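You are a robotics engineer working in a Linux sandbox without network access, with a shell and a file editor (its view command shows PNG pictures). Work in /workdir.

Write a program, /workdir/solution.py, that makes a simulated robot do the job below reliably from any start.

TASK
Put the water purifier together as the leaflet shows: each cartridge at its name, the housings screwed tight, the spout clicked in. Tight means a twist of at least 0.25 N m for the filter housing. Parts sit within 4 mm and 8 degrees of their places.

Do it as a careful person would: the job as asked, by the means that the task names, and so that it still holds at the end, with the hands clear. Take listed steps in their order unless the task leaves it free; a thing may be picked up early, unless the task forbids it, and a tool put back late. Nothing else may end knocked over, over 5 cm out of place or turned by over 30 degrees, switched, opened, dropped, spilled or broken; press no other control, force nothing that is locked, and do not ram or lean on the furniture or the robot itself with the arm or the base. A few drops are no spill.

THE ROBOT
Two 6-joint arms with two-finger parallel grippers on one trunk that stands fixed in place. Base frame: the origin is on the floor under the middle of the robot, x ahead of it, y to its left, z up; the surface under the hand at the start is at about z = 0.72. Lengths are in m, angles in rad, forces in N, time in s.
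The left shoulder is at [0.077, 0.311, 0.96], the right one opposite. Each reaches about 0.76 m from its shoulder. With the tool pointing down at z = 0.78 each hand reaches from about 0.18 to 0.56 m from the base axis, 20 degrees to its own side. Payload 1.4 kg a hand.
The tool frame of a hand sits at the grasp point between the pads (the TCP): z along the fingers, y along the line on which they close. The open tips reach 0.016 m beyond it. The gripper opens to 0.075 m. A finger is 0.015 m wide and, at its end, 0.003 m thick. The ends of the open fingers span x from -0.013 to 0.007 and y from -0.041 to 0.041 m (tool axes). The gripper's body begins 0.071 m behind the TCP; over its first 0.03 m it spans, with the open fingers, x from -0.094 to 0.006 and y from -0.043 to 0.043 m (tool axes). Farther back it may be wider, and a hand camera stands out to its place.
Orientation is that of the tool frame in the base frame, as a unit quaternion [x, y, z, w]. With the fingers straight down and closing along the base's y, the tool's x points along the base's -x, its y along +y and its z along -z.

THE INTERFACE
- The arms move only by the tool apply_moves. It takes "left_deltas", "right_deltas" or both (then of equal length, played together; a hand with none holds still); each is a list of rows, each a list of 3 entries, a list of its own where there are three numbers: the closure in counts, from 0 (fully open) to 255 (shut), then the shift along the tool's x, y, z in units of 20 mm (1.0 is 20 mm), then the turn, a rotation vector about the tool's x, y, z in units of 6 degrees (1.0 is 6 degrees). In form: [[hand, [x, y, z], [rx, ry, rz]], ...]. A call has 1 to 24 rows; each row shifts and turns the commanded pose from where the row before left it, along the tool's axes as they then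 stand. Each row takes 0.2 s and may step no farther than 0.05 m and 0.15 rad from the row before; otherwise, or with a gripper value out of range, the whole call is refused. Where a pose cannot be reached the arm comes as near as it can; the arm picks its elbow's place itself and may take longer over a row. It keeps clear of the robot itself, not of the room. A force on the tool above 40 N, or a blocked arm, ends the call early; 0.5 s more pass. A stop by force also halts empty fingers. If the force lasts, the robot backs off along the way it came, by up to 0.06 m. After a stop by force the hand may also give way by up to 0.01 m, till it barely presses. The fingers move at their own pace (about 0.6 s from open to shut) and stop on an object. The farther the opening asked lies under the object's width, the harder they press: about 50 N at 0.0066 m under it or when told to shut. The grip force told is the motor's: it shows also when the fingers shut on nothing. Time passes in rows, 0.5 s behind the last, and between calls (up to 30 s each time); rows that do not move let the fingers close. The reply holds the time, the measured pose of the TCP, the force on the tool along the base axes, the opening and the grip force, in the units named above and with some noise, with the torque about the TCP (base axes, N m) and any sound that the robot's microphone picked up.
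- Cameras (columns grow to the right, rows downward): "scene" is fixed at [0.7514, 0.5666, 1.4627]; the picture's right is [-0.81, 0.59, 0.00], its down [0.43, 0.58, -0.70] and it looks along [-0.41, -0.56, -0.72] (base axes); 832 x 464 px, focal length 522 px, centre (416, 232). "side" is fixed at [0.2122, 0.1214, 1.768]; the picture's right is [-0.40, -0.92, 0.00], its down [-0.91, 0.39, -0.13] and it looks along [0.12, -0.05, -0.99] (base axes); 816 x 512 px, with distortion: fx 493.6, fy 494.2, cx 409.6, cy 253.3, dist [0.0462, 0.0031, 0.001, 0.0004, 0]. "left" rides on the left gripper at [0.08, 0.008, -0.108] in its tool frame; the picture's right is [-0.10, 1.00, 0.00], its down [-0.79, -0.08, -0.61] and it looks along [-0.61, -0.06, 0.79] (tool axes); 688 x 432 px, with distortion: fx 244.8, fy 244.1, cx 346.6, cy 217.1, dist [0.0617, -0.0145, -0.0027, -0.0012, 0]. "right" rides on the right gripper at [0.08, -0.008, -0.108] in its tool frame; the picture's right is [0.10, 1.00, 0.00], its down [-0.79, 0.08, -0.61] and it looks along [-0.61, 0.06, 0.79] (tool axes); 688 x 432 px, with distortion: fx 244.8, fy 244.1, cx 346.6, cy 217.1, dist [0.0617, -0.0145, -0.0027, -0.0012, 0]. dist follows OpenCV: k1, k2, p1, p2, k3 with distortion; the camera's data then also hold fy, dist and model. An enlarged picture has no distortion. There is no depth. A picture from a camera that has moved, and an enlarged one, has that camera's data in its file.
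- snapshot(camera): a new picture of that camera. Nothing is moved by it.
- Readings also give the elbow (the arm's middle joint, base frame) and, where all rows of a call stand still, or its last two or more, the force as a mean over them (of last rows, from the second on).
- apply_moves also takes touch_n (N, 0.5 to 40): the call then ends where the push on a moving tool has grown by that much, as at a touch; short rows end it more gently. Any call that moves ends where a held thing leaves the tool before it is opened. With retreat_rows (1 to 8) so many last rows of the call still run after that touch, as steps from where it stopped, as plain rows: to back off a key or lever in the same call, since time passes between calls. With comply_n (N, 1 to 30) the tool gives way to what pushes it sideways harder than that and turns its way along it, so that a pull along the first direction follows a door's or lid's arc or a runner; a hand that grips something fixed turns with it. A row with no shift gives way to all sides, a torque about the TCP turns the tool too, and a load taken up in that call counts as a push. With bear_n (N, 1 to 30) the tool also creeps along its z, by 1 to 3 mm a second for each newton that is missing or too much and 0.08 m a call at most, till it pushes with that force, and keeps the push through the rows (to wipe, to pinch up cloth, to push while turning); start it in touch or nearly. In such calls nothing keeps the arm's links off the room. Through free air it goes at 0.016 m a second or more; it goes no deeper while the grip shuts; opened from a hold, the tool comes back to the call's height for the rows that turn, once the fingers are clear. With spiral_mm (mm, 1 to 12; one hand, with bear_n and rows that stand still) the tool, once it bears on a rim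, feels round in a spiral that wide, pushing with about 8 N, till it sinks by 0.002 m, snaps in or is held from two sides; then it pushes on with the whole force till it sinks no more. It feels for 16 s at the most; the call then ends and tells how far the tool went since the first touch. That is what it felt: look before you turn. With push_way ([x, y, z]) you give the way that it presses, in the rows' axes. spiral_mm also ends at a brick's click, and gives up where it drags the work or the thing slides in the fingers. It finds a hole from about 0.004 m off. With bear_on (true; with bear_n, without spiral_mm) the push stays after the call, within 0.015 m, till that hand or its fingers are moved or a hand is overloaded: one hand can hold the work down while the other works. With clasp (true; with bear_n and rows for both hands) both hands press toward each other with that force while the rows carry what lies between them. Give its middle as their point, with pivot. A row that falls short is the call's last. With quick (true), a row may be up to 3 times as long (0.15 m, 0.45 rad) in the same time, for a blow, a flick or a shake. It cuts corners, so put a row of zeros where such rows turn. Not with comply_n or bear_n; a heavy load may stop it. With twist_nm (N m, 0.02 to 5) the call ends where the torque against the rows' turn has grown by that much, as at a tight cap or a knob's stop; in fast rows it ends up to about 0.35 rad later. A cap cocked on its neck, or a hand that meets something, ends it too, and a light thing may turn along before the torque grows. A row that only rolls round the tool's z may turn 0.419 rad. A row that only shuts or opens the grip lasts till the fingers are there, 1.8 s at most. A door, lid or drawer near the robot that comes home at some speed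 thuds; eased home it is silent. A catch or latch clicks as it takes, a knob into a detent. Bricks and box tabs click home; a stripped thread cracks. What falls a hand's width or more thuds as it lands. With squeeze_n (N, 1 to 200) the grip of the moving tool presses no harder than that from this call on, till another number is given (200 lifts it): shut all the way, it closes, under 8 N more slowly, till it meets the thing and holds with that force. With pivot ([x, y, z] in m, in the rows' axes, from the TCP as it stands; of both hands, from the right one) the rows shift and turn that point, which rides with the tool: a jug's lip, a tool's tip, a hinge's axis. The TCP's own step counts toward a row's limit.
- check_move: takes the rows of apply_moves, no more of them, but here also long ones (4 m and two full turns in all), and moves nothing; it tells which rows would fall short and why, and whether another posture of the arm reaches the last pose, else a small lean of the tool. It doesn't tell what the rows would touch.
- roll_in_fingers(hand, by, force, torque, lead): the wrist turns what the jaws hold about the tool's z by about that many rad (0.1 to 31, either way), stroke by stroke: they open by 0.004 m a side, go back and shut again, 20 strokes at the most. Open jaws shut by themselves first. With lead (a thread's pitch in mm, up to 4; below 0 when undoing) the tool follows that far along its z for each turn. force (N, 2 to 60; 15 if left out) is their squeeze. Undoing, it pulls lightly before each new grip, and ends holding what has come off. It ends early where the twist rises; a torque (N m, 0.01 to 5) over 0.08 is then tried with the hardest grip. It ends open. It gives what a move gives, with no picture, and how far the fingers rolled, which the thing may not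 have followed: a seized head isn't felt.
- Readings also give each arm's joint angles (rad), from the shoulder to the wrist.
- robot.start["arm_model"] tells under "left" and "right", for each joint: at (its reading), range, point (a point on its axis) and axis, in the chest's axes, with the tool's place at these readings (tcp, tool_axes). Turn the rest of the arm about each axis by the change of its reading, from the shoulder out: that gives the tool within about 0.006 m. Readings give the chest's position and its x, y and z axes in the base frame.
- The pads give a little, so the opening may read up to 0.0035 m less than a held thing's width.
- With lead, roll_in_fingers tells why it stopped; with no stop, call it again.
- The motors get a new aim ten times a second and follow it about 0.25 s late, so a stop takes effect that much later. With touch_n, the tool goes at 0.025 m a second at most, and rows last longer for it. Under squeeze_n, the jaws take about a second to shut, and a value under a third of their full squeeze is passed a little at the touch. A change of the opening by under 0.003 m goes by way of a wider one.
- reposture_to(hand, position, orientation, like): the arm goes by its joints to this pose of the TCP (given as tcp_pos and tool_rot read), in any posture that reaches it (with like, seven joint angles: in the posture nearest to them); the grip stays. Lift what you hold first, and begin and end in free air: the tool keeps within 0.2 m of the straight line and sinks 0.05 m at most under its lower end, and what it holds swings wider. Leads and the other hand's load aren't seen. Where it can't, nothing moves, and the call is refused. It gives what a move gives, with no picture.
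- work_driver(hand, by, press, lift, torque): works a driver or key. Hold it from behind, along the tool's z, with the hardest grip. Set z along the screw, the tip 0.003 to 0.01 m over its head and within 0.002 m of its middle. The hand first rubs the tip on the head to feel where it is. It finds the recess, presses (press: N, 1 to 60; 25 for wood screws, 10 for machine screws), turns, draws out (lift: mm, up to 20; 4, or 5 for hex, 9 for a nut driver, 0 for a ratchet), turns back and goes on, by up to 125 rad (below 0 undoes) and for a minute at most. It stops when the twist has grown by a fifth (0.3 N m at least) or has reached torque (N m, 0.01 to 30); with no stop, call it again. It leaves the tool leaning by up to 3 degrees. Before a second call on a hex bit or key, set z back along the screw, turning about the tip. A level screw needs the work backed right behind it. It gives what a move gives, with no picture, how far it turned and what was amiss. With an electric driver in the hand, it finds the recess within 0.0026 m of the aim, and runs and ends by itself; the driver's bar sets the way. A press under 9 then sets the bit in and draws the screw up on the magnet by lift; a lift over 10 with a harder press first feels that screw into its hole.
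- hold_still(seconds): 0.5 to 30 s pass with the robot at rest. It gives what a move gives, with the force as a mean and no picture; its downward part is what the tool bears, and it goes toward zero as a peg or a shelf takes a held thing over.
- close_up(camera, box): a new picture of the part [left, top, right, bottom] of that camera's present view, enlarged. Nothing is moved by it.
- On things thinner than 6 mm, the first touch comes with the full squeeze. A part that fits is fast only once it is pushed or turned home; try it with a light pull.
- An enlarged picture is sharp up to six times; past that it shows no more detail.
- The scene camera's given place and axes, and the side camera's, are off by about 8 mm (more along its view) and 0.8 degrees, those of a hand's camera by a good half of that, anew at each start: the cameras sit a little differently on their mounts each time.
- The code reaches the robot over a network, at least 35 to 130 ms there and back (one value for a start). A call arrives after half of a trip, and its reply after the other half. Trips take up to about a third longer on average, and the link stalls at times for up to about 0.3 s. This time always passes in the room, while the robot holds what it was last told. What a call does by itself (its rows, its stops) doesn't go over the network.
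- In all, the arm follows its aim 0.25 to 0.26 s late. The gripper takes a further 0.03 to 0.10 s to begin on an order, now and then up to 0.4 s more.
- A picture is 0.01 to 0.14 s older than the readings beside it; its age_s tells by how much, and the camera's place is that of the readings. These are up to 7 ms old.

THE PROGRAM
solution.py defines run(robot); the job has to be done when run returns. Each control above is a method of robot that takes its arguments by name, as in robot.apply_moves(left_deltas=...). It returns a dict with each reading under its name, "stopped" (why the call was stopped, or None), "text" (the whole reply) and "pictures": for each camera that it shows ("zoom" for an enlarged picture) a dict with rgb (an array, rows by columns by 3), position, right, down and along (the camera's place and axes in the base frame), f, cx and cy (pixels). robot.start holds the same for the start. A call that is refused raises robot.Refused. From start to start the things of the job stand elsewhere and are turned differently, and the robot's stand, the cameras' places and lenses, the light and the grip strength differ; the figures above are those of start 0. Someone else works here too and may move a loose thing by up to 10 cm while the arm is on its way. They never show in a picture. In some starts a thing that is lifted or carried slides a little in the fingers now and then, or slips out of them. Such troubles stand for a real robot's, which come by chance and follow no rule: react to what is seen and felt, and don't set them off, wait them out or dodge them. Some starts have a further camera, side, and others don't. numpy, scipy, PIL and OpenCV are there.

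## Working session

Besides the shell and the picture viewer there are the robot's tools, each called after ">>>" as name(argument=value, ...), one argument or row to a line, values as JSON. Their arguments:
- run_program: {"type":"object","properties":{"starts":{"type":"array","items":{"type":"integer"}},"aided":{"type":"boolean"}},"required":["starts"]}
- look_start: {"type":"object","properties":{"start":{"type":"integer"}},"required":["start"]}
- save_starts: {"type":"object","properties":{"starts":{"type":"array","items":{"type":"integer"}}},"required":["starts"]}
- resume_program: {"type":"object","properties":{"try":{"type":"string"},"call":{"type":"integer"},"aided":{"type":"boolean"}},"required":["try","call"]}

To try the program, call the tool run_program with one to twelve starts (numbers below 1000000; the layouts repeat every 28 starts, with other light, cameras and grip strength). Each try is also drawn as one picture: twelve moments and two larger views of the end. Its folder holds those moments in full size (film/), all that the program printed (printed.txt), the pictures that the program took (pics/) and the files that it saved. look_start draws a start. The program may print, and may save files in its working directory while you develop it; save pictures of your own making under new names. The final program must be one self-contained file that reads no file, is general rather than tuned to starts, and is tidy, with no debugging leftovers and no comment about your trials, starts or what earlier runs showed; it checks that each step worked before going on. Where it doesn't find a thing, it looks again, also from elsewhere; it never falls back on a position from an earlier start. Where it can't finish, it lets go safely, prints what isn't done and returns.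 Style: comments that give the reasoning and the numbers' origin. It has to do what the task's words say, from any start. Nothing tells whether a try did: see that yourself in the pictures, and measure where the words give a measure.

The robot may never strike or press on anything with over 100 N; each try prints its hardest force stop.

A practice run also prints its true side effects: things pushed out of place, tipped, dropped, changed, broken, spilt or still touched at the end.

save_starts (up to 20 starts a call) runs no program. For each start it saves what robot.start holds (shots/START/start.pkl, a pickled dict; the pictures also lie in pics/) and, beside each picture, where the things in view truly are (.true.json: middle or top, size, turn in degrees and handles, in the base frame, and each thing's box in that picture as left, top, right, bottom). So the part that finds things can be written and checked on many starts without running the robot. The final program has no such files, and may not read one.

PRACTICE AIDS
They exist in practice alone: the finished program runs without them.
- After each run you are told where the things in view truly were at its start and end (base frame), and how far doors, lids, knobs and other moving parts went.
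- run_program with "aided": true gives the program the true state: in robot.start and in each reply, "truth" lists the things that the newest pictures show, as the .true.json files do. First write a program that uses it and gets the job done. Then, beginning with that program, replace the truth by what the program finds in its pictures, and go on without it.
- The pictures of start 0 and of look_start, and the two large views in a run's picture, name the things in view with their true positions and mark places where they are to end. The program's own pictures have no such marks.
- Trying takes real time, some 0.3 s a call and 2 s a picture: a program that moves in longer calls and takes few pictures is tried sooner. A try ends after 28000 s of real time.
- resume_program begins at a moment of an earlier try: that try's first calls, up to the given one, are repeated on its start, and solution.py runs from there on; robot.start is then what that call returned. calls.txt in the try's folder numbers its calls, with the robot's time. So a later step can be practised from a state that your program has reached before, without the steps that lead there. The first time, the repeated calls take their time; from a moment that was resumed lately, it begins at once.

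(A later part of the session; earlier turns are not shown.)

```bash
cd /workdir; cat src/00_head.py src/10_arm.py
```

```text
"""Put the water purifier together: seal rings, cartridges, end plugs, housings, spout."""
import collections
import copy
import functools
import heapq
import itertools
import math

import cv2
import numpy as np

X, Y, Z = np.eye(3)
TABLE = 0.72


class Trouble(Exception):
    """A step did not work out; the text says which."""


# ---------------------------------------------------------------- geometry
# A pose is a 4 x 4 matrix; most helpers also take stacks of them. Lengths are in m, angles in rad.

def turn(vector):
    return cv2.Rodrigues(np.asarray(vector, float))[0]


def turn_vector(rot):
    sine = np.array([rot[2, 1] - rot[1, 2], rot[0, 2] - rot[2, 0], rot[1, 0] - rot[0, 1]]) / 2
    size, cosine = length(sine), (rot[0, 0] + rot[1, 1] + rot[2, 2] - 1) / 2
    if size < 1e-6:
        return sine if cosine > 0 else cv2.Rodrigues(np.array(rot[:3, :3]))[0].ravel()
    return sine * math.atan2(size, cosine) / size


def about(axis, angle):
    first, second = (axis + 1) % 3, (axis + 2) % 3
    rot = np.zeros(np.shape(angle) + (3, 3))
    rot[..., axis, axis] = 1
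    rot[..., first, first] = rot[..., second, second] = np.cos(angle)
    rot[..., second, first] = np.sin(angle)
    rot[..., first, second] = -rot[..., second, first]
    return rot


about_x, about_y, about_z = (functools.partial(about, axis) for axis in range(3))


def pose(rot=np.eye(3), at=(0, 0, 0)):
    out = np.zeros(np.broadcast_shapes(rot.shape[:-2], np.shape(at)[:-1]) + (4, 4))
    out[..., :3, :3], out[..., :3, 3], out[..., 3, 3] = rot, at, 1
    return out


def upright(x, y, z, yaw=0.0):
    return pose(about_z(yaw), [x, y, z])


def inverse(frame):
    rot = frame[..., :3, :3].swapaxes(-1, -2)
    return pose(rot, -(rot @ frame[..., :3, 3:])[..., 0])


def carry(frame, points):
    points, shift = np.asarray(points, float), frame[..., :3, 3]
    if frame.ndim > 2 and points.ndim > 1:
        shift = shift[..., None, :]
    return points @ frame[..., :3, :3].swapaxes(-1, -2) + shift


def shifted(frame, by):
    return pose(frame[..., :3, :3], frame[..., :3, 3] + by)


def about_axis(point, frame, angles):
    """The frame turned about the upright line through a point."""
    return pose(at=point) @ pose(about_z(angles)) @ shifted(frame, -point)


def nudged(frame, step):
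    """The frame turned about its own origin by step[:3] and shifted by step[3:]."""
    return pose(turn(step[:3]) @ frame[:3, :3], frame[:3, 3] + step[3:])


def difference(a, b):
    """The step that takes b to a."""
    return np.concatenate([turn_vector(a[:3, :3] @ b[:3, :3].T), a[:3, 3] - b[:3, 3]])


def length(vector):
    return math.sqrt(vector @ vector)


def unit(vectors):
    vectors = np.asarray(vectors, float)
    return vectors / (np.linalg.norm(vectors, axis=-1, keepdims=True) + 1e-12)


def cross(a, b):
    """Cross product along the last axis; much faster than numpy's on small arrays."""
    return a[..., [1, 2, 0]] * b[..., [2, 0, 1]] - a[..., [2, 0, 1]] * b[..., [1, 2, 0]]


def heading(vector):
    return math.atan2(vector[1], vector[0])


def wrapped(angle):
    return (angle + math.pi) % (2 * math.pi) - math.pi


def swing(start, end):
    """The smallest rotation that takes one unit vector to another."""
    axis = cross(start, end)
    return turn(unit(axis) * math.atan2(length(axis), start @ end))


def hand_axes(yaw, tilt=0.0):
    """Fingers down, then tilted towards the heading yaw; the camera is on the side behind them."""
    return about_z(yaw) @ about_y(np.negative(tilt)) @ np.diag([-1.0, 1.0, -1.0])


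# ---------------------------------------------------------------- the arms
# Link lengths and joint ranges are those of robot.start["arm_model"]. The joints are: swing,
# shoulder, elbow, wrist pitch, wrist yaw, roll (the third of the seven readings is a dummy).

SIDE = {"left": 1, "right": -1}
LOW = np.array([-2.583, -1.536, 0.035, -1.536, 0.035, -2.059])
HIGH = np.array([3.019, 2.059, 3.054, 1.536, 3.107, 2.059])
UPPER_ARM, FOREARM, WRIST_LINK = 0.264, np.array([0.245, 0, 0.06]), 0.074
WRIST_TO_TCP = np.array([0.044, 0, 0.1663])
TOOL_AT_REST = about_y(math.pi / 2)
# A joint acts as a spring (N m/rad, from its lag under a known load) with dry friction: it comes
# to rest about this far (rad) behind its aim.
STIFFNESS = np.array([80.0, 80, 80, 10, 10, 10])
FRICTION_LAG = np.array([0.006, 0.027, 0.019, 0.019, 0.015, 0.014])
FULL_OPENING = 0.075


def shoulder(side):
    return np.array([0.06, 0.3 * side, 0.96])


def forward(side, q):
    """Tool pose, and a point on and the direction of each joint's axis."""
    q = np.moveaxis(q, -1, 0)
    swung, pitch = about_z(-side * q[0]), q[1] + q[2] - math.pi / 2
    top = shoulder(side) + 0.02 * swung[..., 0]
    elbow = top + (swung @ about_y(q[1]))[..., 2] * UPPER_ARM
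    cuff = elbow + swung @ about_y(pitch) @ FOREARM
    bent = swung @ about_y(pitch + q[3])
    wrist = cuff + WRIST_LINK * bent[..., 0]
    turned = bent @ about_z(side * (q[4] - math.pi / 2))
    rot = turned @ about_x(-side * q[5]) @ TOOL_AT_REST
    across = swung[..., 1]
    return (pose(rot, wrist + rot @ WRIST_TO_TCP),
            np.stack([top - 0.02 * swung[..., 0], top, elbow, cuff, wrist, wrist], -2),
            np.stack([-side * swung[..., 2], across, across, across, side * bent[..., 2], -side * turned[..., 0]], -2))


def backward(side, tool):
    """Joint angles for a tool pose with the elbow up; a pose too far away gives a straight elbow."""
    x, y, z = np.moveaxis(carry(tool, -WRIST_TO_TCP) - shoulder(side), -1, 0)
    swung = np.arctan2(y, x)
    local = about_z(-swung) @ tool[..., :3, :3] @ TOOL_AT_REST.T
    yaw = np.arcsin(np.clip(local[..., 1, 0], -1, 1))
    pitch, roll = np.arctan2(-local[..., 2, 0], local[..., 0, 0]), np.arctan2(-local[..., 1, 2], local[..., 1, 1])
    out, up = np.hypot(x, y) - 0.02 - WRIST_LINK * np.cos(pitch), z + WRIST_LINK * np.sin(pitch)
    fore = length(FOREARM)
    bend = np.arccos(np.clip((out * out + up * up - UPPER_ARM ** 2 - fore ** 2) / (2 * UPPER_ARM * fore), -1, 1))
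    lift = np.arctan2(out, up) - np.arctan2(fore * np.sin(bend), UPPER_ARM + fore * np.cos(bend))
    elbow = bend + math.atan2(FOREARM[2], FOREARM[0])
    return np.stack([-side * swung, lift, elbow, pitch - lift - elbow + math.pi / 2,
                     math.pi / 2 + side * yaw, -side * roll], -1)


def jacobian(side, q, point=None):
    """Turn (rows 0 to 2) and shift (rows 3 to 5) of a point on the tool for each joint."""
    tool, origins, axes = forward(side, q)
    point = tool[:3, 3] if point is None else point
    return np.vstack([axes.T, cross(axes, point - origins).T])


def leeway(q):
    """Distance (rad) to the nearest joint limit; a nearly straight elbow counts as one."""
    return np.minimum(np.minimum(q - LOW, HIGH - q).min(-1), q[..., 2] - 0.45)


class Arm:
    """Moves one arm by joint angles, leading each joint by its friction lag."""

    def __init__(self, link, name):
        self.link, self.name, self.side = link, name, SIDE[name]
        self.closure = 0
        self.aim = self.q
        self.lag_up, self.lag_down = FRICTION_LAG.copy(), -FRICTION_LAG
        self.pulse_boost = np.zeros((2, 6))

    def reading(self, what):
        return self.link.readings[self.name + "_" + what]

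    @property
    def opening(self):
        return self.reading("opening")

    @property
    def q(self):
        """The joint readings have three decimals, the TCP four: refine the one by the other."""
        q = np.delete(self.reading("joint angles"), 2)
        shift = jacobian(self.side, q)[3:]
        error = self.reading("tcp_pos") - forward(self.side, q)[0][:3, 3]
        return q + shift.T @ np.linalg.solve(shift @ shift.T + 0.03 * np.eye(3), error)

    def slack(self):
        """Offset of the aim at which friction holds a joint equally well both ways."""
        return (self.lag_up + self.lag_down) / 2

    def rows(self, aims):
        rows, here = [], forward(self.side, self.aim)[0]
        for aim in aims:
            there = forward(self.side, aim)[0]
            step = inverse(here) @ there
            rows.append([self.closure, (step[:3, 3] / 0.02).tolist(), (turn_vector(step) / math.radians(6)).tolist()])
            here = there
        return rows

    def stride(self, a, b):
        step = difference(forward(self.side, a)[0], forward(self.side, b)[0])
        return length(step[3:]), length(step[:3])

    def lead(self, path, pace, force=None):
        """Aims, one a row, that take the joints along the path and make the tool exert the force."""
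        here = self.q
        dense = []
        for a, b in zip([here] + list(path), path):
            far, turned = self.stride(a, b)
            count = max(1, math.ceil(max(far / pace, turned / min(0.12, 5 * pace), np.abs(b - a).max() / 0.2)))
            dense += [a + (b - a) * (k + 1) / count for k in range(count)]
        if pace > 0.01:
            # Ease out, so that inertia does not carry the joints past their usual lag.
            before = dense[-2] if len(dense) > 1 else here
            dense[-1:] = [before + (dense[-1] - before) * share for share in (0.55, 0.85, 1)]
        half = (self.lag_up - self.lag_down) / 2
        way = np.clip((self.aim - here - self.slack()) / half, -0.5, 0.5)
        aims, last = [], self.aim
        for k, q in enumerate(dense):
            ahead = dense[min(k + 3, len(dense) - 1)] - (dense[k - 1] if k else here)
            way = np.where(np.abs(ahead) > 0.0015, np.sign(ahead), way)
            aim = q + self.slack() + way * half
            if force is not None:
                aim = aim + jacobian(self.side, q)[3:].T @ force / STIFFNESS
            aims += self.ramp(last, aim)
            last = aims[-1]
        return aims

    def ramp(self, start, aim):
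        """Aims from start to aim that keep within the 0.05 m and 0.15 rad of a row."""
        aim = np.clip(aim, LOW + 0.005, HIGH - 0.005)
        for count in itertools.count(1):
            aims = [start + (aim - start) * (k + 1) / count for k in range(count)]
            if all(far < 0.049 and turned < 0.147 for far, turned in map(self.stride, [start] + aims, aims)):
                return aims

    def follow(self, path, pace=0.036, force=None, rest=2, **options):
        """Go through a list of joint vectors, at most pace (m) a row."""
        start = self.q
        aims = self.lead(path, pace, force)
        self.link.play({self: aims + aims[-1:] * rest}, **options)
        if force is None and rest:
            self.learn_lag(path[-1] - (path[-2] if len(path) > 1 else start))

    def learn_lag(self, last_step):
        """Friction differs between arms, so follow the lag of joints that have just slid."""
        lag = self.aim - self.q
        for known, way in ((self.lag_up, 1), (self.lag_down, -1)):
            slid = (way * last_step > 0.02) & (np.abs(lag - known) < 0.012)
            known[slid] += 0.3 * (lag - known)[slid]

    def settle(self, goal, point, way, tolerance, tries=8):
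        """Bring a point in the tool frame onto the line along way on which the joints goal have it.

        Under a steady aim a joint breaks loose with a jump of 5 to 10 mrad, some mm at the tool. A
        pulse of one row moves it by as little as 1 mrad and leaves no tension behind. The wrist
        answers pulses most evenly, so it does the last millimetres alone.
        """
        sideways, goal = np.eye(3) - np.outer(way, way), goal.copy()
        for _ in range(tries):
            q = self.q
            effect = jacobian(self.side, q, carry(forward(self.side, q)[0], point))
            turned, error = np.split(effect @ (goal - q), 2)
            off = length(sideways @ error)
            if abs(error @ way) > 0.002 or length(turned) > 0.035 or off > 0.005:
                step = np.where(np.abs(goal - q) > 0.003, goal - q, 0)
            elif off > tolerance:
                wrist, step = sideways @ effect[3:, 3:5], np.zeros(6)
                step[3:5] = np.linalg.solve(wrist.T @ wrist + 0.001 * np.eye(2), wrist.T @ error)
                step[np.abs(step) < min(0.001, np.abs(step).max() / 2)] = 0
            else:
                return
            if np.abs(step).max() > 0.02:
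                self.follow([q + step])
            else:
                self.pulse(np.clip(step, -0.01, 0.01))
                if not step[0]:
                    # The swing joint's motor drifts within its backlash while the arm stays.
                    goal[0] += self.q[0] - q[0]

    def pulse(self, step):
        q, way = self.q, np.sign(step)
        half, which = (self.lag_up - self.lag_down) / 2, ((way > 0).astype(int), np.arange(6))
        size = half * (1.55 + self.pulse_boost[which]) + 2.2 * np.abs(step)
        rest = q + self.slack()
        self.link.play({self: [rest + way * size, rest + 0.5 * step]}, quick=True)
        short = (np.abs(step) - way * (self.q - q)) * np.abs(way)
        self.pulse_boost[which] = np.clip(self.pulse_boost[which] + np.clip(short / half, -0.25, 0.25), -0.4, 1.0)

    def relax(self):
        """Take the tension out of the joints without moving them."""
        self.link.play({self: self.ramp(self.aim, self.q + self.slack())})

    def ask_opening(self, opening):
        """The fingers go to this opening during the next move."""
        self.closure = int(round(255 * (1 - min(opening, FULL_OPENING) / FULL_OPENING)))

    def set_opening(self, opening, squeeze=200):
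        self.ask_opening(opening)
        self.link.play({self: [self.aim] * 2}, squeeze_n=squeeze)

    def resync(self):
        """After a call that ended early the aim is unknown; reposture_to sets it absolutely."""
        q = self.q
        tool = forward(self.side, q)[0]
        vector = turn_vector(tool)
        angle = length(vector)
        self.link.call("reposture_to", hand=self.name, position=tool[:3, 3].tolist(),
                       orientation=[*(unit(vector) * math.sin(angle / 2)), math.cos(angle / 2)],
                       like=np.insert(q, 2, 0).tolist())
        self.aim = q


class Stopped(Trouble):
    """A move ended before its last row."""


class Link:
    """The connection to the robot and its newest readings."""

    def __init__(self, robot):
        self.robot, self.readings, self.heard = robot, robot.start, ""

    def call(self, name, **arguments):
        try:
            reply = getattr(self.robot, name)(**arguments)
        except self.robot.Refused as refusal:
            raise Trouble(f"the robot refused {name}: {refusal}") from refusal
        if "time_s" in reply:
            self.readings = reply
        self.heard += str(reply.get("heard") or "")
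        return reply

    def play(self, aims, **options):
        """Play a list of aims for one arm or for both."""
        count = max(map(len, aims.values()))
        aims = {arm: own + own[-1:] * (count - len(own)) for arm, own in aims.items()}
        for first in range(0, count, 24):
            part = {arm: own[first:first + 24] for arm, own in aims.items()}
            reply = self.call("apply_moves", **{arm.name + "_deltas": arm.rows(own) for arm, own in part.items()},
                              **options)
            for arm, own in part.items():
                arm.aim = own[-1]
            if reply["stopped"] or "out of reach" in reply["text"]:
                for arm in part:
                    if "commanded pose is now the measured one" in reply["text"]:
                        arm.aim = arm.q
                    else:
                        arm.resync()
                raise Stopped(reply["stopped"] or "a pose was out of reach")
```

```bash
cd /workdir; cat src/20_shapes.py
```

```text
# ---------------------------------------------------------------- shapes
# A shape lists the edges that an eye sees of it: points, tangents, outward normals, and the step
# in log RGB that is expected across the edge on the way out (zero: any step will do). Sizes were
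# measured by fitting these models to enlarged pictures.

LIGHTER = unit([1, 1, 1])
ANY_STEP = np.zeros(3)


def circle(radius, height, spacing, centre=(0, 0)):
    count = int(np.clip(2 * math.pi * radius / spacing, 10, 72))
    angle = (np.arange(count) + 0.5) * 2 * math.pi / count
    out = np.stack([np.cos(angle), np.sin(angle), 0 * angle], 1)
    return np.array([*centre, height]) + radius * out, cross(Z, out), out


def line(start, end, normal, spacing):
    start, end = np.asarray(start, float), np.asarray(end, float)
    count = int(np.clip(length(end - start) / spacing, 1, 40))
    points = start + np.outer((np.arange(count) + 0.5) / count, end - start)
    return points, np.tile(unit(end - start), (count, 1)), np.tile(normal, (count, 1))


def joined(parts):
    """parts: (points, tangents, normals), colour step, and which of the points count."""
    rows = [np.hstack([*edge, np.tile(step, (len(edge[0]), 1))])[keep] for edge, step, keep in parts]
    return np.split(np.vstack(rows), 4, axis=1)


ALL = slice(None)


def pierces(eye, points, solids, near, far, bore=0.0):
    """Whether the sight lines meet a tube (radius, bottom, top) on the z axis, between the shares
    near and far of the way to the points."""
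    ray = points - eye
    rise = np.where(np.abs(ray[:, 2]) < 1e-9, 1e-9, ray[:, 2])
    closest = -(ray[:, :2] @ eye[:2]) / ((ray[:, :2] ** 2).sum(1) + 1e-12)

    def off_axis(share):
        return np.hypot(*(eye[:2] + share[:, None] * ray[:, :2]).T)

    hit = np.zeros(len(points), bool)
    for radius, bottom, top in solids:
        a, b = (bottom - eye[2]) / rise, (top - eye[2]) / rise
        first, last = np.maximum(np.minimum(a, b), near), np.minimum(np.maximum(a, b), far)
        meets = (first < last) & (off_axis(np.clip(closest, first, last)) < radius)
        hit |= meets & (np.maximum(off_axis(first), off_axis(last)) > bore) if bore else meets
    return hit


def flanks(eye, radius, bottom, top, spacing):
    """The two straight lines in the outline of a cylinder."""
    away = math.hypot(eye[0], eye[1])
    outs = [about_z(heading(eye) + way * math.acos(radius / away))[:, 0] for way in (-1, 1) if away > radius]
    return [line(out * radius + Z * bottom, out * radius + Z * top, out, spacing) for out in outs]


def rim(eye, spacing, radius, height, chamfer, up, outward=1):
    """A cylinder's rim, and the part of it over which the sight line grazes."""
    points, tangents, out = circle(radius, height, spacing)
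    out = out * outward
    sideways, endways = ((eye - points) * out).sum(1), (eye[2] - height) * up
    normals = unit(out * abs(endways) + Z * up * np.abs(sideways)[:, None])
    steep = (np.abs(sideways) < abs(endways))[:, None]
    return (points - chamfer * np.where(steep, Z * up, out), tangents, normals), sideways * endways < 0


def block(frame, half_x, half_y, bottom, top, radius=0.0):
    """An obstacle: a prism on the frame's z axis over an oblong that is widened by the radius."""
    return frame, (half_x, half_y, bottom, top, radius)


class Lathe:
    """A stack of cylinders (radius, bottom, top) with chamfered rims; z = 0 is its foot.

    outline is the colour step across its outline; marks are circles (radius, height) drawn on it.
    plain is the share of its edge points at which a good fit finds an edge.
    """

    bore, plain = 0.0, 0.85

    def __init__(self, solids, chamfers, outline, marks=()):
        self.solids, self.chamfers, self.outline, self.marks = solids, chamfers, outline, marks
        self.radius, self.height = max(solid[0] for solid in solids), solids[-1][2]
        self.middle, self.reach = Z * self.height / 2, math.hypot(self.radius, self.height / 2)

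    def blocks(self, at):
        return [block(at, 0, 0, bottom, top, radius) for radius, bottom, top in self.solids]

    def distance(self, eye):
        return length(eye - self.middle)

    def screens(self, at):
        """What hides other things in a picture."""
        return [(at, self.solids, self.bore)]

    def balls(self):
        inset = min(0.6 * self.radius, self.height / 2)
        heights = np.linspace(inset, self.height - inset, math.ceil(self.height / self.radius))
        return np.array([[0, 0, z, self.radius] for z in heights])

    def stance(self, tilt, yaw, floor):
        """Its pose at rest on a floor, with the axis tilted towards the heading yaw and the middle over the origin."""
        rot = about_z(yaw) @ about_y(tilt)
        lowest = min(z * math.cos(tilt) - radius * math.sin(tilt) for radius, *ends in self.solids for z in ends)
        return pose(rot, Z * (floor - lowest) - rot @ self.middle * [1, 1, 0])

    def probes(self):
        """Points well inside it, and points just outside."""
        inside, outside = [], [[-0.012 * Z, (self.height + 0.012) * Z]]
        for z in np.linspace(0.005, self.height - 0.005, 4):
            radius = next(radius for radius, bottom, top in self.solids if z <= top)
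            inside.append(circle(0.6 * radius, z, 1)[0][::3])
            outside.append(circle(radius + 0.011, z, 1)[0][::2])
        return np.vstack(inside), np.vstack(outside)

    def edges(self, eye, spacing):
        parts = []
        for (radius, bottom, top), chamfer in zip(self.solids, self.chamfers):
            found = [rim(eye, spacing, radius, height, chamfer, up) for height, up in ((bottom, -1), (top, 1))
                     if (radius, height) not in self.marks]
            if top - bottom > 0.005:
                found += [(edge, True) for edge in flanks(eye, radius, bottom + 0.001, top - 0.001, spacing)]
            for edge, grazed in found:
                clear = ~pierces(eye, edge[0] + 0.0012 * edge[2], self.solids, 0, 9)
                parts.append((edge, self.outline, grazed & clear))
        for radius, height in self.marks:
            edge = circle(radius, height, spacing)
            off = 0.0003 * edge[2] + Z * 0.0003 * np.sign(height - self.middle[2])
            parts.append((edge, ANY_STEP, ~pierces(eye, edge[0] + off, self.solids, 0, 1)))
        return joined(parts)


class Hoop(Lathe):
    """A seal ring: its bore is part of its outline."""

    def __init__(self, bore, *arguments):
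        super().__init__(*arguments)
        self.bore = bore

    def balls(self):
        return np.column_stack([circle(self.bore - 0.003, self.height / 2, 1)[0], [0.008] * 10])

    def probes(self):
        return (circle((self.bore + self.radius) / 2, self.height / 2, 0.01)[0],
                np.vstack([circle(radius, self.height / 2, 1)[0] for radius in (0.012, 0.04)]))

    def edges(self, eye, spacing):
        rims = [rim(eye, spacing, radius, height, self.chamfers[0], up, outward)
                for radius, outward in ((self.radius, 1), (self.bore, -1))
                for height, up in ((0, -1), (self.height, 1))]
        return joined([(edge, self.outline, grazed) for edge, grazed in rims])


class Spout(Lathe):
    """Stem and sleeve on the z axis, and a tube that arches over towards -y. Only its edges
    between the heights low and high are fitted."""

    tube, arch, shank, tail, plain = 0.004, 0.028, 0.169, 0.012, 0.75

    def __init__(self, low=-1.0, high=1.0):
        super().__init__([(0.005, 0, 0.018), (0.009, 0.018, 0.048)], [0.0005, 0.001], ANY_STEP)
        self.height, self.middle, self.reach = self.shank + self.arch + self.tube, Z * 0.12, 0.12
        self.low, self.high = low, high

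    def blocks(self, at):
        return super().blocks(at) + [
            block(at, 0, 0, 0, self.shank, self.tube),
            block(at @ pose(at=-Y * self.arch), 0, self.arch, self.shank - self.tail, self.height, self.tube)]

    def balls(self):
        points = np.vstack([np.outer(np.arange(0.005, 0.05, 0.012), Z), next(self.centre_line(0.012))])
        return np.column_stack([points, [self.radius] * len(points)])

    def probes(self):
        shank = np.outer(np.arange(0.03, self.shank, 0.012), Z)
        return shank, np.vstack([circle(0.016, z, 1)[0][::2] for z in shank[::2, 2]])

    def centre_line(self, spacing):
        """Points and tangents of the tube."""
        angle = np.arange(0, math.pi, max(spacing, 0.002) / self.arch)
        out = np.stack([0 * angle, np.cos(angle), np.sin(angle)], 1)
        top, end = Z * self.shank, Z * self.shank - Y * 2 * self.arch
        pieces = [line(Z * (self.solids[-1][2] + 0.004), top, X, spacing)[:2],
                  (top + self.arch * (out - Y), cross(X, out)), line(end, end - Z * self.tail, X, spacing)[:2]]
        return map(np.vstack, zip(*pieces))

    def edges(self, eye, spacing):
        points, tangents = self.centre_line(spacing)
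        sight = eye - points
        out = unit(cross(tangents, sight))
        # Where the tube runs along the line of sight it has no clear outline.
        across = np.abs((unit(sight) * tangents).sum(1)) < 0.97
        tube = joined([((points + way * self.tube * out, tangents, way * out), ANY_STEP, across) for way in (-1, 1)])
        columns = [np.vstack(pair) for pair in zip(super().edges(eye, spacing), tube)]
        return [column[(columns[0][:, 2] > self.low) & (columns[0][:, 2] < self.high)] for column in columns]


class StoredSpout(Spout):
    """The spout as it comes: its stem in a square block, sagging towards the arch."""

    half_width, deep, sag = 0.02, 0.019, 0.023

    def __init__(self):
        super().__init__(low=0.02)

    def stance(self, tilt, yaw, floor):
        return upright(0, 0, TABLE + 0.013, yaw) @ pose(about_x(self.sag))

    def blocks(self, at):
        return super().blocks(at) + [block(at, self.half_width, self.half_width, -0.005, self.deep)]

    def edges(self, eye, spacing):
        sides = []
        for rot in about_x(-self.sag) @ about_z(np.arange(4) * math.pi / 2):
            ends = [rot @ [self.half_width, way * 0.9 * self.half_width, self.deep] for way in (-1, 1)]
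            edge = line(*ends, rot[:, 0], spacing * 0.6)
            sides.append((edge, ANY_STEP, ~pierces(eye, edge[0], self.solids + [(self.tube, 0, self.shank)], 0, 1)))
        return [np.vstack(pair) for pair in zip(super().edges(eye, spacing), joined(sides))]


class Base:
    """Origin in the middle of the footprint, x towards the spout's socket, the labels at -y."""

    half_length, half_width, corner, bevel, top = 0.1397, 0.0547, 0.0186, 0.0029, 0.03
    necks = [(-0.098, 0.008), (-0.014, 0.008), (0.07, 0.008)]
    neck_radius, neck_bore, neck_chamfer, neck_top, neck_floor = 0.02352, 0.01935, 0.001, 0.044, 0.0311
    peg_radius, peg_top = 0.005, 0.05
    socket, socket_radius, socket_bore, socket_top = (0.1219, 0.032), 0.0095, 0.00607, 0.0499
    squares, square_half = [(-0.04495, -0.03995), (0.03905, -0.03995)], (0.0052, 0.00683)
    middle, reach, plain = Z * top, 0.15, 0.85
    to_wood = unit([0.5, -0.1, -0.85])

    def distance(self, eye):
        return 1.4 * abs(eye[2] - self.top)

    def screens(self, at):
        posts = [(centre, self.neck_radius, self.neck_top) for centre in self.necks]
        posts.append((self.socket, self.socket_radius, self.socket_top))
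        return [(at @ upright(*centre, 0), [(radius, self.top, top)], 0) for centre, radius, top in posts]

    def blocks(self, at):
        slab = block(at, self.half_length - self.corner, self.half_width - self.corner, 0, self.top, self.corner)
        return [slab] + [block(where, 0, 0, low, high, radius) for where, [(radius, low, high)], _ in self.screens(at)]

    def neck_edges(self, eye, spacing):
        """Edges of a neck at the origin. Its chamfer and inner parts count only in a close view."""
        close = spacing < 0.0012
        lighter = ANY_STEP if close else LIGHTER
        points, tangents, out = circle(self.neck_bore + self.neck_chamfer, self.neck_top, spacing)
        slope = self.neck_chamfer * (out + Z)
        shown = (unit(eye - points) * (Z - out)).sum(1) * self.neck_chamfer / spacing
        wide = shown > 0.6
        parts = [(circle(self.neck_radius, self.neck_top, spacing), -lighter, ALL),
                 ((points - slope * ((shown > 0) & ~wide)[:, None] / 2, tangents, out), lighter, ALL),
                 ((points - slope, tangents, out), ANY_STEP, wide)]
        if close:
            wall, peg = [(self.neck_radius, 0, self.neck_top)], [(self.peg_radius + 0.0005, 0, self.peg_top)]
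            floor = circle(self.neck_bore, self.neck_floor, spacing)
            parts.append((floor, ANY_STEP, ~pierces(eye, floor[0] - 0.0005 * floor[2], wall, 0, 1, self.neck_bore)
                          & ~pierces(eye, floor[0], peg, 0, 1)))
            parts += [(edge, ANY_STEP, ~pierces(eye, edge[0], wall, 0, 1, self.neck_bore))
                      for edge in flanks(eye, self.peg_radius, self.neck_floor + 0.003, self.peg_top - 0.003, spacing)]
            parts += [(edge, ANY_STEP, ALL)
                      for edge in flanks(eye, self.neck_radius, self.top + 0.003, self.neck_top - 0.001, spacing)]
        return parts

    def edges(self, eye, spacing):
        parts = []
        for centre in np.column_stack([self.necks, np.zeros(3)]):
            for (points, *ways), step, keep in self.neck_edges(eye - centre, spacing):
                parts.append(((points + centre, *ways), step, keep))
        for radius in (self.socket_radius, self.socket_bore):
            parts.append((circle(radius, self.socket_top, spacing / 2, self.socket), ANY_STEP, ALL))
        for (x, y), way in itertools.product(self.squares, (-1, 1)):
            middle, wide, deep = np.array([x, y, self.top]), X * self.square_half[0], Y * self.square_half[1]
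            for out, along in ((wide * way, deep * 0.8), (deep * way, wide * 0.8)):
                parts.append((line(middle + out - along, middle + out + along, unit(out), spacing / 2), LIGHTER, ALL))
        # The far sides of the top show against the table; the near ones fade into the wall.
        long, wide = self.half_length - self.corner, self.half_width - self.corner
        points, tangents, out = circle(self.corner, 0, spacing)
        border = [(points + np.sign(out) * [long, wide, 0], tangents, out)]
        for way in (-1, 1):
            border.append(line([-long, way * self.half_width, 0], [long, way * self.half_width, 0], way * Y, spacing))
            border.append(line([way * self.half_length, -wide, 0], [way * self.half_length, wide, 0], way * X, spacing))
        for points, tangents, out in border:
            core = points - out * self.bevel + Z * (self.top - self.bevel)
            sideways, above = ((eye - core) * out).sum(1), eye[2] - self.top
            normals = unit(out * above - Z * sideways[:, None])
            parts.append(((core + self.bevel * normals, tangents, normals), self.to_wood, sideways < 0))
        return joined(parts)


class Leaflet:
    """An A3 sheet that leans back on a stand; origin in the middle of its lower edge, y to the back."""

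    sheet, radius = pose(about_x(-0.468)), 0.2

    def blocks(self, at):
        return [block(at @ self.sheet @ pose(at=Y * 0.04), 0.21, 0.04, -0.02, 0.302, 0.004)]

    def probes(self):
        """The drawings of its two rows of panels; its blank lower strip and the table beside it."""
        drawings = [[x + dx, 0, z] for x in (-0.152, -0.051, 0.051, 0.152) for dx in (-0.025, 0, 0.025)
                    for z in (0.055, 0.08, 0.19)]
        blank = [[x, 0, z] for x in (-0.235, 0.235) for z in (0.03, 0.055, 0.08)] + [
            [x, 0, z] for x in (-0.03, 0.07, 0.13, 0.17) for z in (0.022, 0.115)]
        return carry(self.sheet, drawings), np.vstack([carry(self.sheet, blank), line([-0.2, -0.02, 0], [0.2, -0.02, 0], Z, 0.04)[0]])


class Fingers:
    """Both fingers in the tool frame; y counts outwards from a finger's pad."""

    outer = np.array([[0.006, 0.002, 0.0145], [0.006, 0.007, -0.0123], [0.0061, 0.0224, -0.0488]])
    inner = np.array([[-0.0023, -0.0002, 0.0156], [-0.0122, -0.0004, 0.0069], [-0.0428, 0.0013, -0.0287]])
    end = np.array([[0.005, 0.0003, 0.0154], [0.005, 0.0013, 0.0154]])
    root = np.array([[0.006, 0.0245, -0.062], [0.006, 0.0245, -0.072], [-0.03, 0.024, -0.08], [-0.08, 0.002, -0.062]])
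    middle = np.zeros(3)

    def __init__(self, opening):
        self.opening = opening

    def distance(self, eye):
        return length(eye)

    def placed(self, points, way):
        return (points + Y * self.opening / 2) * [1, way, 1]

    def edges(self, eye, spacing):
        parts = []
        for way in (-1, 1):
            for points, normal in ((self.outer, Y * way), (self.inner, -X - Y * way), (self.end, Z)):
                points = self.placed(points, way)
                for start, end in zip(points, points[1:]):
                    dense = spacing if normal is not Z else 0.0003
                    parts.append((line(start, end, unit(normal), dense), LIGHTER, ALL))
        return joined(parts)

    def outlines(self):
        """Polygons that cover the hand as its camera sees it."""
        polygon = np.vstack([self.end, self.outer, self.root, self.inner[::-1]])
        body = np.array([[0.006, -0.05, -0.058], [0.006, 0.05, -0.058], [0.006, 0.05, -0.13], [0.006, -0.05, -0.13]])
        return [self.placed(polygon, -1), self.placed(polygon, 1), body]


BASE, LEAFLET = Base(), Leaflet()
RING = Hoop(0.02415, [(0.0277, 0, 0.005)], [0.00075], unit([-1, 1, 0]))
PLUG = Lathe([(0.005, 0, 0.011), (0.014, 0.011, 0.0142), (0.00735, 0.0142, 0.0274)], [0.0007, 0.0003, 0.0013], unit([-1, -1, 2]))
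HOUSING = Lathe([(0.027, 0, 0.0154), (0.0258, 0.0154, 0.1159), (0.0255, 0.1159, 0.1283), (0.0223, 0.1283, 0.132)],
                [0.0002, 0, 0, 0], unit([1, 0, -1]),
                [(0.027, 0.0154), (0.0255, 0.1159), (0.0255, 0.1283), (0.0223, 0.132)])
SPOUT, STORED_SPOUT, SPOUT_FOOT = Spout(), StoredSpout(), Spout(high=0.11)


def cartridge(outline, cap=0.01794, body=0.0174, deep=0.0059, bore=0.0064):
    """Its end caps are glossy and mirror the room, so no colour step is expected at their rims."""
    marks = [(cap, 0), (cap, deep), (cap, 0.1 - deep), (cap, 0.1), (bore, 0), (bore, 0.1)]
    return Lathe([(cap, 0, deep), (body, deep, 0.1 - deep), (cap, 0.1 - deep, 0.1)], [0] * 3, outline, marks)


CARTRIDGES = {"sediment": cartridge(ANY_STEP), "carbon": cartridge(LIGHTER),
              "mineral": cartridge(unit([1, -1, 0]))}
```

```bash
cd /workdir; cat src/30_view.py src/60_room.py src/70_parts.py
```

```text
# ---------------------------------------------------------------- fitting shapes to pictures

# In log RGB an edge's step does not depend on the brightness or the colour of the light.
LOG = np.log(np.arange(256, dtype=np.float32) + 12)


def sample(image, pixels):
    """Bilinear samples at an (n, m, 2) array of pixels."""
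    pixels = np.asarray(pixels, np.float32)
    return cv2.remap(image, pixels[..., 0], pixels[..., 1], cv2.INTER_LINEAR, borderMode=cv2.BORDER_REPLICATE)


def expected_part(changes, steps):
    """The part of each change in colour that goes the expected way, or its size if any way will do."""
    ones = np.ones(3, np.float32)
    return np.where(steps.any(-1), (changes * np.float32(steps)) @ ones, np.sqrt((changes * changes) @ ones))


class Sighting:
    """A shape's pose in a camera frame, and how firmly the edges hold it there.

    For another pose, root @ difference(other, pose) + offset is the misfit in standard deviations.
    support is the share of the shape's visible edge points that found an edge; count their number.
    """

    def __init__(self, found, root, offset, support, count):
        self.pose, self.root, self.offset, self.support, self.count = found, root, offset, support, count

    def misfit(self, other):
        return self.root @ difference(other, self.pose) + self.offset


class View:
    """One picture of a hand camera."""

    def __init__(self, arm, picture):
        self.arm, self.q, self.opening = arm, arm.q, arm.opening
        rough = np.array([picture["right"], picture["down"], picture["along"]]).T
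        left, _, right = np.linalg.svd(rough)
        self.mount = inverse(forward(arm.side, self.q)[0]) @ pose(left @ right, picture["position"])
        self.f, self.centre = picture["f"], np.array([picture["cx"], picture["cy"]]) - 0.5
        self.rgb = np.ascontiguousarray(picture["rgb"], np.uint8)
        self.size = np.array(self.rgb.shape[1::-1])
        self.hidden, self.classes, self.edges, self.sightings, self.play = None, None, {}, [], np.zeros(6)

    def forget(self):
        """Free the picture; the sightings stay."""
        self.rgb = self.hidden = self.classes = self.edges = None

    def pixels(self, points):
        return self.centre + self.f * points[..., :2] / np.maximum(points[..., 2:], 1e-3)

    def blurred(self, width, rows=ALL, columns=ALL):
        return cv2.GaussianBlur(cv2.LUT(self.rgb[rows, columns], LOG), (0, 0), width)

    def probe(self, spots, width):
        """Log colours at an (n, m, 2) array of pixels, blurring only the part of the picture they span."""
        flat = spots.reshape(-1, 2)
        low = np.clip(flat.min(0) - 3 * width - 1, 0, self.size - 2).astype(int)
        high = np.clip(flat.max(0) + 3 * width + 2, low + 2, self.size).astype(int)
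        return sample(self.blurred(max(width, 0.7), slice(low[1], high[1]), slice(low[0], high[0])), spots - low)

    def hide_hand(self, tool, margin):
        """Mask the gripper, given the tool's pose in the camera frame and a margin in m."""
        mask = np.zeros(self.rgb.shape[:2], np.uint8)
        for polygon in Fingers(self.opening).outlines():
            corners = np.clip(self.pixels(carry(tool, polygon)), -9000, 9000).round().astype(np.int32)
            cv2.fillPoly(mask, [corners], 1)
            cv2.polylines(mask, [corners], True, 1, int(2 * margin * self.f / length(tool[:3, 3])) + 3)
        self.hidden = mask > 0

    def shows(self, pixels, masked=True):
        inside = ((pixels > 3) & (pixels < self.size - 4)).all(-1)
        if not masked:
            return inside
        at = np.clip(pixels.round(), 0, self.size - 1).astype(int)
        return inside & ~self.hidden[at[..., 1], at[..., 0]]

    def outline(self, shape, at, blockers, thin=1):
        """The shape's visible edge points: own coordinates, pixels, picture normals, colour steps."""
        eye = inverse(at)[:3, 3]
        # An outline hardly changes while the eye moves by a fiftieth of its distance.
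        if shape not in self.edges or length(eye - self.edges[shape][0]) > 0.02 * shape.distance(eye):
            self.edges[shape] = eye, shape.edges(eye, 4 * shape.distance(eye) / self.f)
        own, tangents, normals, steps = (column[::thin] for column in self.edges[shape][1])
        points = carry(at, own)
        pixels = self.pixels(points)
        along = unit(self.pixels(points + 1e-4 * tangents @ at[:3, :3].T) - pixels)
        out = self.pixels(points + 1e-4 * normals @ at[:3, :3].T) - pixels
        across = np.stack([along[:, 1], -along[:, 0]], 1)
        across *= np.where((across * out).sum(1) < 0, -1, 1)[:, None]
        keep = self.shows(pixels, not isinstance(shape, Fingers)) & (points[:, 2] > 0.02)
        for where, solids, bore in blockers:
            back, margin = inverse(where), 0.0003 if bore else 0.0012
            keep &= ~pierces(back[:3, 3], carry(back, points), [(r + margin, a, b) for r, a, b in solids], 0, 0.99,
                             max(bore - margin, 0))
        return own[keep], pixels[keep], across[keep], steps[keep]

    def profiles(self, pixels, across, steps, reach, pitch, blur):
        """Offsets along the normals, the slope of the expected kind there, and where it peaks."""
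        offsets = np.arange(-reach - pitch, reach + 1.01 * pitch, pitch)
        along = np.stack([-across[:, 1], across[:, 0]], 1)[:, None]
        spots = pixels[:, None] + offsets[:, None] * across[:, None]
        profile = sum(np.split(self.probe(np.vstack([spots + k * along for k in (-1.2, 0, 1.2)]), blur), 3)) / 3
        slope = (profile[:, 2:] - profile[:, :-2]) / (2 * pitch)
        score = expected_part(slope, steps[:, None])
        peak = np.zeros(score.shape, bool)
        # Grain alone gives slopes of up to about 0.01 a pixel.
        peak[:, 1:-1] = (score[:, 1:-1] >= score[:, 2:]) & (score[:, 1:-1] > np.maximum(score[:, :-2], 0.012))
        return offsets[1:-1], score, peak

    def find_edges(self, pixels, across, steps, reach):
        """Offset along each normal to the best edge of the expected kind, and whether there is one."""
        pitch = max(0.5, reach / 10)
        offsets, score, peak = self.profiles(pixels, across, steps, reach, pitch, reach / 7)
        merit = peak * np.sqrt(np.clip(score, 0, 0.25)) * np.exp(-(offsets / reach) ** 2)
        best, row = np.clip(merit.argmax(1), 1, len(offsets) - 2), np.arange(len(pixels))
        before, top, after = score[row, best - 1], score[row, best], score[row, best + 1]
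        vertex = np.clip(0.5 * (before - after) / np.minimum(before - 2 * top + after, -1e-9), -1, 1)
        return offsets[best] + pitch * vertex, merit.max(1) > 0

    def vote(self, shape, at, reach, blockers=()):
        """Shift the shape by up to reach (m), also in depth, to where most of its points have an edge.

        Faint edges count like strong ones, which tells the right one among close parallel edges.
        """
        own, pixels, across, steps = self.outline(shape, at, blockers)
        if len(own) < 8:
            return at
        points = carry(at, own)
        middle = points.mean(0)
        wide = reach * self.f / middle[2]
        ticks = np.linspace(-reach, reach, 1 + 2 * min(10, math.ceil(wide / 1.3)))
        grid = np.stack(np.meshgrid(ticks, ticks, np.linspace(-reach, reach, 5)), -1).reshape(-1, 3)
        shifts = grid[np.hypot(grid[:, 0], grid[:, 1]) <= reach] @ np.array([X, Y, unit(middle)])
        offsets, score, peak = self.profiles(pixels, across, steps, wide + 4, 0.5, 0.7)
        votes = cv2.GaussianBlur(peak * np.minimum(score / 0.04, 1), (9, 1), 2.0)
        index = np.clip((shifts @ self.pull(points, across).T - offsets[0]) * 2 + 0.5, 0, len(offsets) - 1)
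        scores = votes[np.arange(len(own)), index.astype(int)].sum(1) * (1 - 0.1 * (shifts ** 2).sum(1) / reach ** 2)
        return shifted(at, shifts[scores.argmax()])

    def pull(self, points, across):
        """Pixels that edge points go along their normals for each metre that they are shifted."""
        return np.column_stack([across, -(across * points[:, :2]).sum(1) / points[:, 2]]) * self.f / points[:, 2:]

    def slide(self, shape, at, reach, blockers=(), steps_out=8):
        """Shift the shape across the picture, by up to reach (m), to where its edges fit best.

        Returns the pose and a score between -1 and 1.
        """
        _, pixels, across, steps = self.outline(shape, at, blockers, 2)
        if len(pixels) < 8:
            return at, 0.0
        depth = carry(at, shape.middle)[2]
        pitch = max(1.0, reach * self.f / depth / steps_out)
        ticks = np.arange(-steps_out, steps_out + 1) * pitch
        shifts = np.stack(np.meshgrid(ticks, ticks), -1).reshape(-1, 2)
        shifts = shifts[np.hypot(*shifts.T) <= reach * self.f / depth + 1]
        spots, gap = np.float32(pixels + shifts[:, None]), np.float32(across * max(1.2, pitch))
        rise = np.subtract(*np.split(self.probe(np.vstack([spots + gap, spots - gap]), 0.7 * pitch), 2))
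        scores = np.clip(expected_part(rise, steps) / 0.15, -1, 1).mean(1)
        best = scores.argmax()
        return shifted(at, np.append(shifts[best] * depth / self.f, 0)), float(scores[best])

    def fit(self, shape, guess, spread, blockers=(), reaches=(4, 3, 2, 2)):
        """Fit the shape's pose in the camera frame. spread: 6 x 6 covariance of the guess."""
        at, prior = guess, np.zeros((7, 7))
        # A seventh unknown is how far blur and sharpening push all edges outwards (pixels).
        prior[:6, :6], prior[6, 6], swell = np.linalg.inv(spread), 1 / 0.3 ** 2, 0.0
        for reach in reaches:
            own, pixels, across, steps = self.outline(shape, at, blockers)
            if len(own) < 8:
                return None
            offsets, found = self.find_edges(pixels, across, steps, reach)
            targets = pixels + offsets[:, None] * across
            # Neighbouring edge points err alike, so many of them tell little more than 25 do.
            noise = 0.35 * math.sqrt(max(1.0, found.sum() / 25))
            for width in (reach / 2, reach / 4, reach / 4):
                points = carry(at, own)
                errors = ((self.pixels(points) - targets) * across).sum(1) + swell
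                pull = self.pull(points, across)
                effect = np.column_stack([cross(points - at[:3, 3], pull), pull, np.ones(len(own))])
                weighted = effect * (found / (1 + (errors / width) ** 2) / noise ** 2)[:, None]
                information, slope = weighted.T @ effect, weighted.T @ errors
                step = -np.linalg.solve(information + prior, slope + prior @ np.append(difference(at, guess), swell))
                at, swell, slope = nudged(at, step[:6]), swell + step[6], slope + information @ step
        link = information[:6, 6] / (information[6, 6] + prior[6, 6])
        slope = slope[:6] - link * (slope[6] + prior[6, 6] * swell)
        values, vectors = np.linalg.eigh(information[:6, :6] - np.outer(link, information[6, :6]))
        roots = np.sqrt(np.maximum(values, 1e-3))
        good = found & (np.abs(errors) < np.maximum(1.0, 0.00022 * self.f / points[:, 2]))
        return Sighting(at, roots[:, None] * vectors.T, vectors.T @ slope / roots, good.mean(), int(good.sum()))


# ---------------------------------------------------------------- keeping clear
# The arm and what it holds are balls (x, y, z, radius); the room is made of blocks.

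# y is how far a finger's outer face lies from its pad.
FINGER_BALLS = np.array([[0.002, 0.003, 0.0115, 0.0042], [-0.002, 0.004, 0.004, 0.008], [-0.005, 0.007, -0.008, 0.011],
                         [-0.006, 0.014, -0.026, 0.012], [-0.025, 0.012, -0.026, 0.012], [-0.008, 0.028, -0.05, 0.016],
                         [-0.035, 0.028, -0.05, 0.016], [-0.066, 0.03, -0.064, 0.022]])
BODY_BALLS = np.array([[x, y * way, z, radius] for way in (-1, 1) for x, y, z, radius in (
    (-0.018, 0.022, -0.09, 0.026), (-0.07, 0.022, -0.09, 0.026), (-0.044, 0.032, -0.112, 0.034))]
    + [[-0.044, 0, -0.166, 0.038], [0.04, 0, -0.125, 0.022], [0.083, 0, -0.113, 0.024]])
WHOLE_HAND = np.array([[-0.02, 0, -0.03, 0.065], [-0.005, 0, -0.11, 0.1]])

# The robot's own platform and shoulders, as check_move shows them.
TRUNK = [block(upright(0, 0, 0), 0.15, 0.4, 0.5, 0.858), block(upright(0, 0, 0), 0.05, 0.1, 0.5, 1.6)] + [
    block(upright(0.06, 0.3 * side, 0), 0, 0, 0.5, 1.01, 0.05) for side in SIDE.values()]


def hand_balls(opening):
    fingers = FINGER_BALLS.copy()
    fingers[:, 1] += opening / 2 - fingers[:, 3]
    return np.vstack([np.stack([fingers, fingers * [1, -1, 1, 1]], 1).reshape(-1, 4), BODY_BALLS])


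def moved_balls(frame, balls):
    return np.column_stack([carry(frame, balls[:, :3]), balls[:, 3]])


def arm_balls(chart, side, q, on_tool):
    """Centres and radii of the balls on the tool, then of the forearm, for a stack of joint readings."""
    tool, origins, _ = forward(side, q + chart.errors[side][OFFSETS])
    elbow, cuff = origins[..., 2:3, :], origins[..., 3:4, :]
    forearm = cuff + np.linspace(0, 0.8, 5)[:, None] * (elbow - cuff)
    centres = np.concatenate([carry(chart.tool(side, q), on_tool[:, :3]), carry(chart.mount(side), forearm)], -2)
    return centres, np.append(on_tool[:, 3], [0.04] * 5)


def gaps(centres, radii, blocks, most=0.05):
    """Distance of each ball from the nearest block, up to most."""
    points = centres.reshape(-1, 3)
    least = np.full(len(points), most + np.max(radii))
    low, high = points.min(0) - least[0], points.max(0) + least[0]
    for frame, (half_x, half_y, bottom, top, radius) in blocks:
        middle = carry(frame, Z * (bottom + top) / 2)
        extent = np.abs(frame[:3, :3]) @ [half_x + radius, half_y + radius, (top - bottom) / 2]
        if (middle + extent > low).all() and (middle - extent < high).all():
            x, y, z = np.abs((points - middle) @ frame[:3, :3]).T
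            out = np.hypot(np.maximum(x - half_x, 0), np.maximum(y - half_y, 0)) - radius
            over = z - (top - bottom) / 2
            apart = np.where((out > 0) & (over > 0), np.hypot(out, over), np.maximum(out, over))
            least = np.minimum(least, apart)
    return np.minimum(least.reshape(centres.shape[:-1]) - radii, most)


def find_way(clearance, start, goal, margin=0.022):
    """Joint vectors that lead from start to goal with the margin kept, except close to both ends.

    Searches a random road map, and checks a road only when it lies on the shortest way.
    """
    levers = np.array([0.4, 0.4, 0.35, 0.25, 0.2, 0.08])
    ends = np.array([start, goal])
    at_ends = clearance(ends) - 0.003

    def clear(q):
        away = np.linalg.norm((q[:, None] - ends) * levers, axis=2)
        return clearance(q) > np.minimum(margin, (at_ends + 0.15 * away).min(1))

    def passable(a, b):
        return clear(np.linspace(a, b, 3 + int(length((b - a) * levers) / 0.015))).all()

    if passable(start, goal):
        return [goal]
    dice = np.random.default_rng(0)
    for count, scatter in ((120, 0.2), (300, 0.4)):
        share = np.clip(dice.uniform(-0.4, 1.4, (count, 1)), 0, 1)
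        # Leaning the shoulder back raises the hand, which is where the room is.
        nodes = start + share * (goal - start) + dice.normal(0, scatter, (count, 6)) - [0, 0.2, 0, 0, 0, 0]
        nodes = np.clip(nodes, LOW + 0.08, HIGH - 0.08)
        nodes = np.vstack([ends, nodes[clear(nodes)]])
        apart = np.linalg.norm((nodes[:, None] - nodes) * levers, axis=2)
        queue, reached = [(apart[0, k] + apart[k, 1], apart[0, k], k, [0]) for k in range(2, len(nodes))], {0}
        heapq.heapify(queue)
        for _ in range(8 * count):
            if not queue:
                break
            _, gone, node, before = heapq.heappop(queue)
            if node in reached or not passable(nodes[before[-1]], nodes[node]):
                continue
            if passable(nodes[node], goal):
                return list(nodes[before[1:] + [node, 1]])
            reached.add(node)
            for k in np.argsort(apart[node] + apart[1] + 9 * np.isin(np.arange(len(nodes)), [1, *reached]))[:25]:
                # Each further corner counts as 5 cm of way.
                further = gone + apart[node, k] + 0.05
                heapq.heappush(queue, (further + apart[k, 1], further, k, before + [node]))
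    raise Trouble("no clear way for the arm")


# ---------------------------------------------------------------- the parts and how they are held

TIP_CORNERS = np.array([[0.006, 0, 0.0155], [-0.0023, 0, 0.0156], [-0.0122, 0, 0.0069]])
SPINS = pose(about_z(np.radians(np.arange(0, 360, 10))))


class Grip:
    """Holds are poses of the tool in the part's frame: a height on its axis that lies at the point
    pad between the fingers, and a lean about the line on which they close.

    A lean of 10 to 25 degrees lets the camera see the foot of the part best. Leaning the other
    way, or by over 60 degrees, it does not see where the part goes: such holds cannot fit it.
    """

    def __init__(self, width, squeeze, stand_off, places, leans, spins=(0,), by_tips=False):
        self.width, self.squeeze, self.stand_off, self.pad = width, squeeze, stand_off, places[0][1]
        holds, leaning, costs = [], [], []
        for (height, pad, cost), lean, spin in itertools.product(places, np.radians(leans), np.radians(spins)):
            rot = hand_axes(spin, lean)
            lowest = ((TIP_CORNERS - pad) @ rot[2]).min() if by_tips else 0
            hold = pose(rot, Z * (height - lowest) - rot @ pad)
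            # The gripper's body begins 0.071 m behind the TCP.
            if by_tips or carry(inverse(hold), circle(width / 2, 0, 1)[0])[:, 2].min() > -0.062:
                holds.append(hold)
                leaning.append(lean)
                costs.append(cost)
        self.holds, self.leans, self.costs = np.array(holds), np.array(leaning), np.array(costs)
        self.fitting_costs = np.where((self.leans >= 0) & (self.leans < 1.1),
                                      2 * np.maximum(0.15 - self.leans, 0) + 2.5 * np.maximum(self.leans - 0.42, 0), np.inf)


LEANS = [-135, -120, -105, -90, -75, -60, -45, -30, -15, 0, 10, 20, 30, 40, 50, 60, 75, 90, 105, 120, 135]
# Points between the pads, in the middle of their width, from deep in the hand to near the tips.
DEEP, MIDDLE, SHALLOW, TIP = np.array([[-0.004, 0, -0.001], [-0.003, 0, 0.004], [0, 0, 0.009], [0.001, 0, 0.012]])
RING_GRIP = Grip(0.055, 45, 0.03, [(-0.001, TIP, 0), (0.0015, TIP, 0.5)], [0, 10, 20, 30, 40], by_tips=True)
PLUG_GRIP = Grip(0.015, 20, 0.035, [(0.0162, SHALLOW, 0)], LEANS[5:-5], by_tips=True)
CARTRIDGE_GRIP = Grip(0.0346, 25, 0.055, [(0.07, MIDDLE, 0), (0.05, MIDDLE, 0.1), (0.05, SHALLOW, 0.4)], LEANS[1:-1])
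HOUSING_GRIP = Grip(0.0512, 30, 0.065, [(0.108, DEEP, 0), (0.075, DEEP, 0.15), (0.066, SHALLOW, 0.4)], LEANS)
SPOUT_GRIP = Grip(0.008, 50, 0.075, [(0.152, DEEP, 0)], [0, 10, 20, 25, 30, 40, 50], [-90, 90])


class Part:
    """A part lies about (mark), is in a hand (holder, in_hand), or has been fitted (seat).

    tilts are those of its axis (degrees) at which it can rest, floors the heights it may rest on.
    """

    def __init__(self, name, shape, grip=None, colour=None, tilts=(0,), floors=(TABLE + 0.004,)):
        self.name, self.shape, self.grip, self.colour, self.tilts, self.floors = name, shape, grip, colour, tilts, floors
        self.mark = self.holder = self.in_hand = self.seat = None

    def stances(self, yaws):
        """Its poses at rest around the origin, with this many headings of a tilted axis."""
        return [self.shape.stance(math.radians(tilt), yaw, floor) for tilt in self.tilts for floor in self.floors
                for yaw in np.arange(yaws if tilt % 180 else 1) * 2 * math.pi / yaws]

    def rivals(self, at):
        """The poses that colour alone cannot tell from this one."""
        middle = carry(at, self.shape.middle)
        if isinstance(self.shape, Spout):
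            return list(about_axis(at[:3, 3], at, np.radians(np.arange(0, 360, 15))))
        if self.shape is PLUG:
            return [shifted(stance, middle * [1, 1, 0]) for stance in self.stances(12)]
        if self.shape is RING and middle[2] > TABLE + 0.024:
            # On a neck it may be wedged (by up to 8 degrees) or hang from the rim (16).
            return [upright(*middle[:2], TABLE + BASE.top)] + [
                shifted(RING.stance(tilt, yaw, TABLE + BASE.top), middle * [1, 1, 0])
                for tilt in np.radians([8, 16]) for yaw in np.arange(8) * math.pi / 4]
        if abs(at[2, 2]) > 0.5:
            return [at]
        turns = np.add.outer([0, math.pi] if self.shape is HOUSING else [0], [-0.13, 0, 0.13]).ravel()
        return list(about_axis(middle, at, turns))


def ease(q, gap):
    """Cost of a posture from its room to the joint limits and to other things (m), and a bent wrist."""
    room = leeway(q)
    costs = (0.03 / np.maximum(room - 0.04, 1e-3) + 0.004 / (np.abs(gap) + 0.002)
             + 0.25 * (q[..., 4] - math.pi / 2) ** 2 + 0.03 * q[..., 5] ** 2)
    return np.where((room > 0.07) & (gap > 0), costs, np.inf)
```

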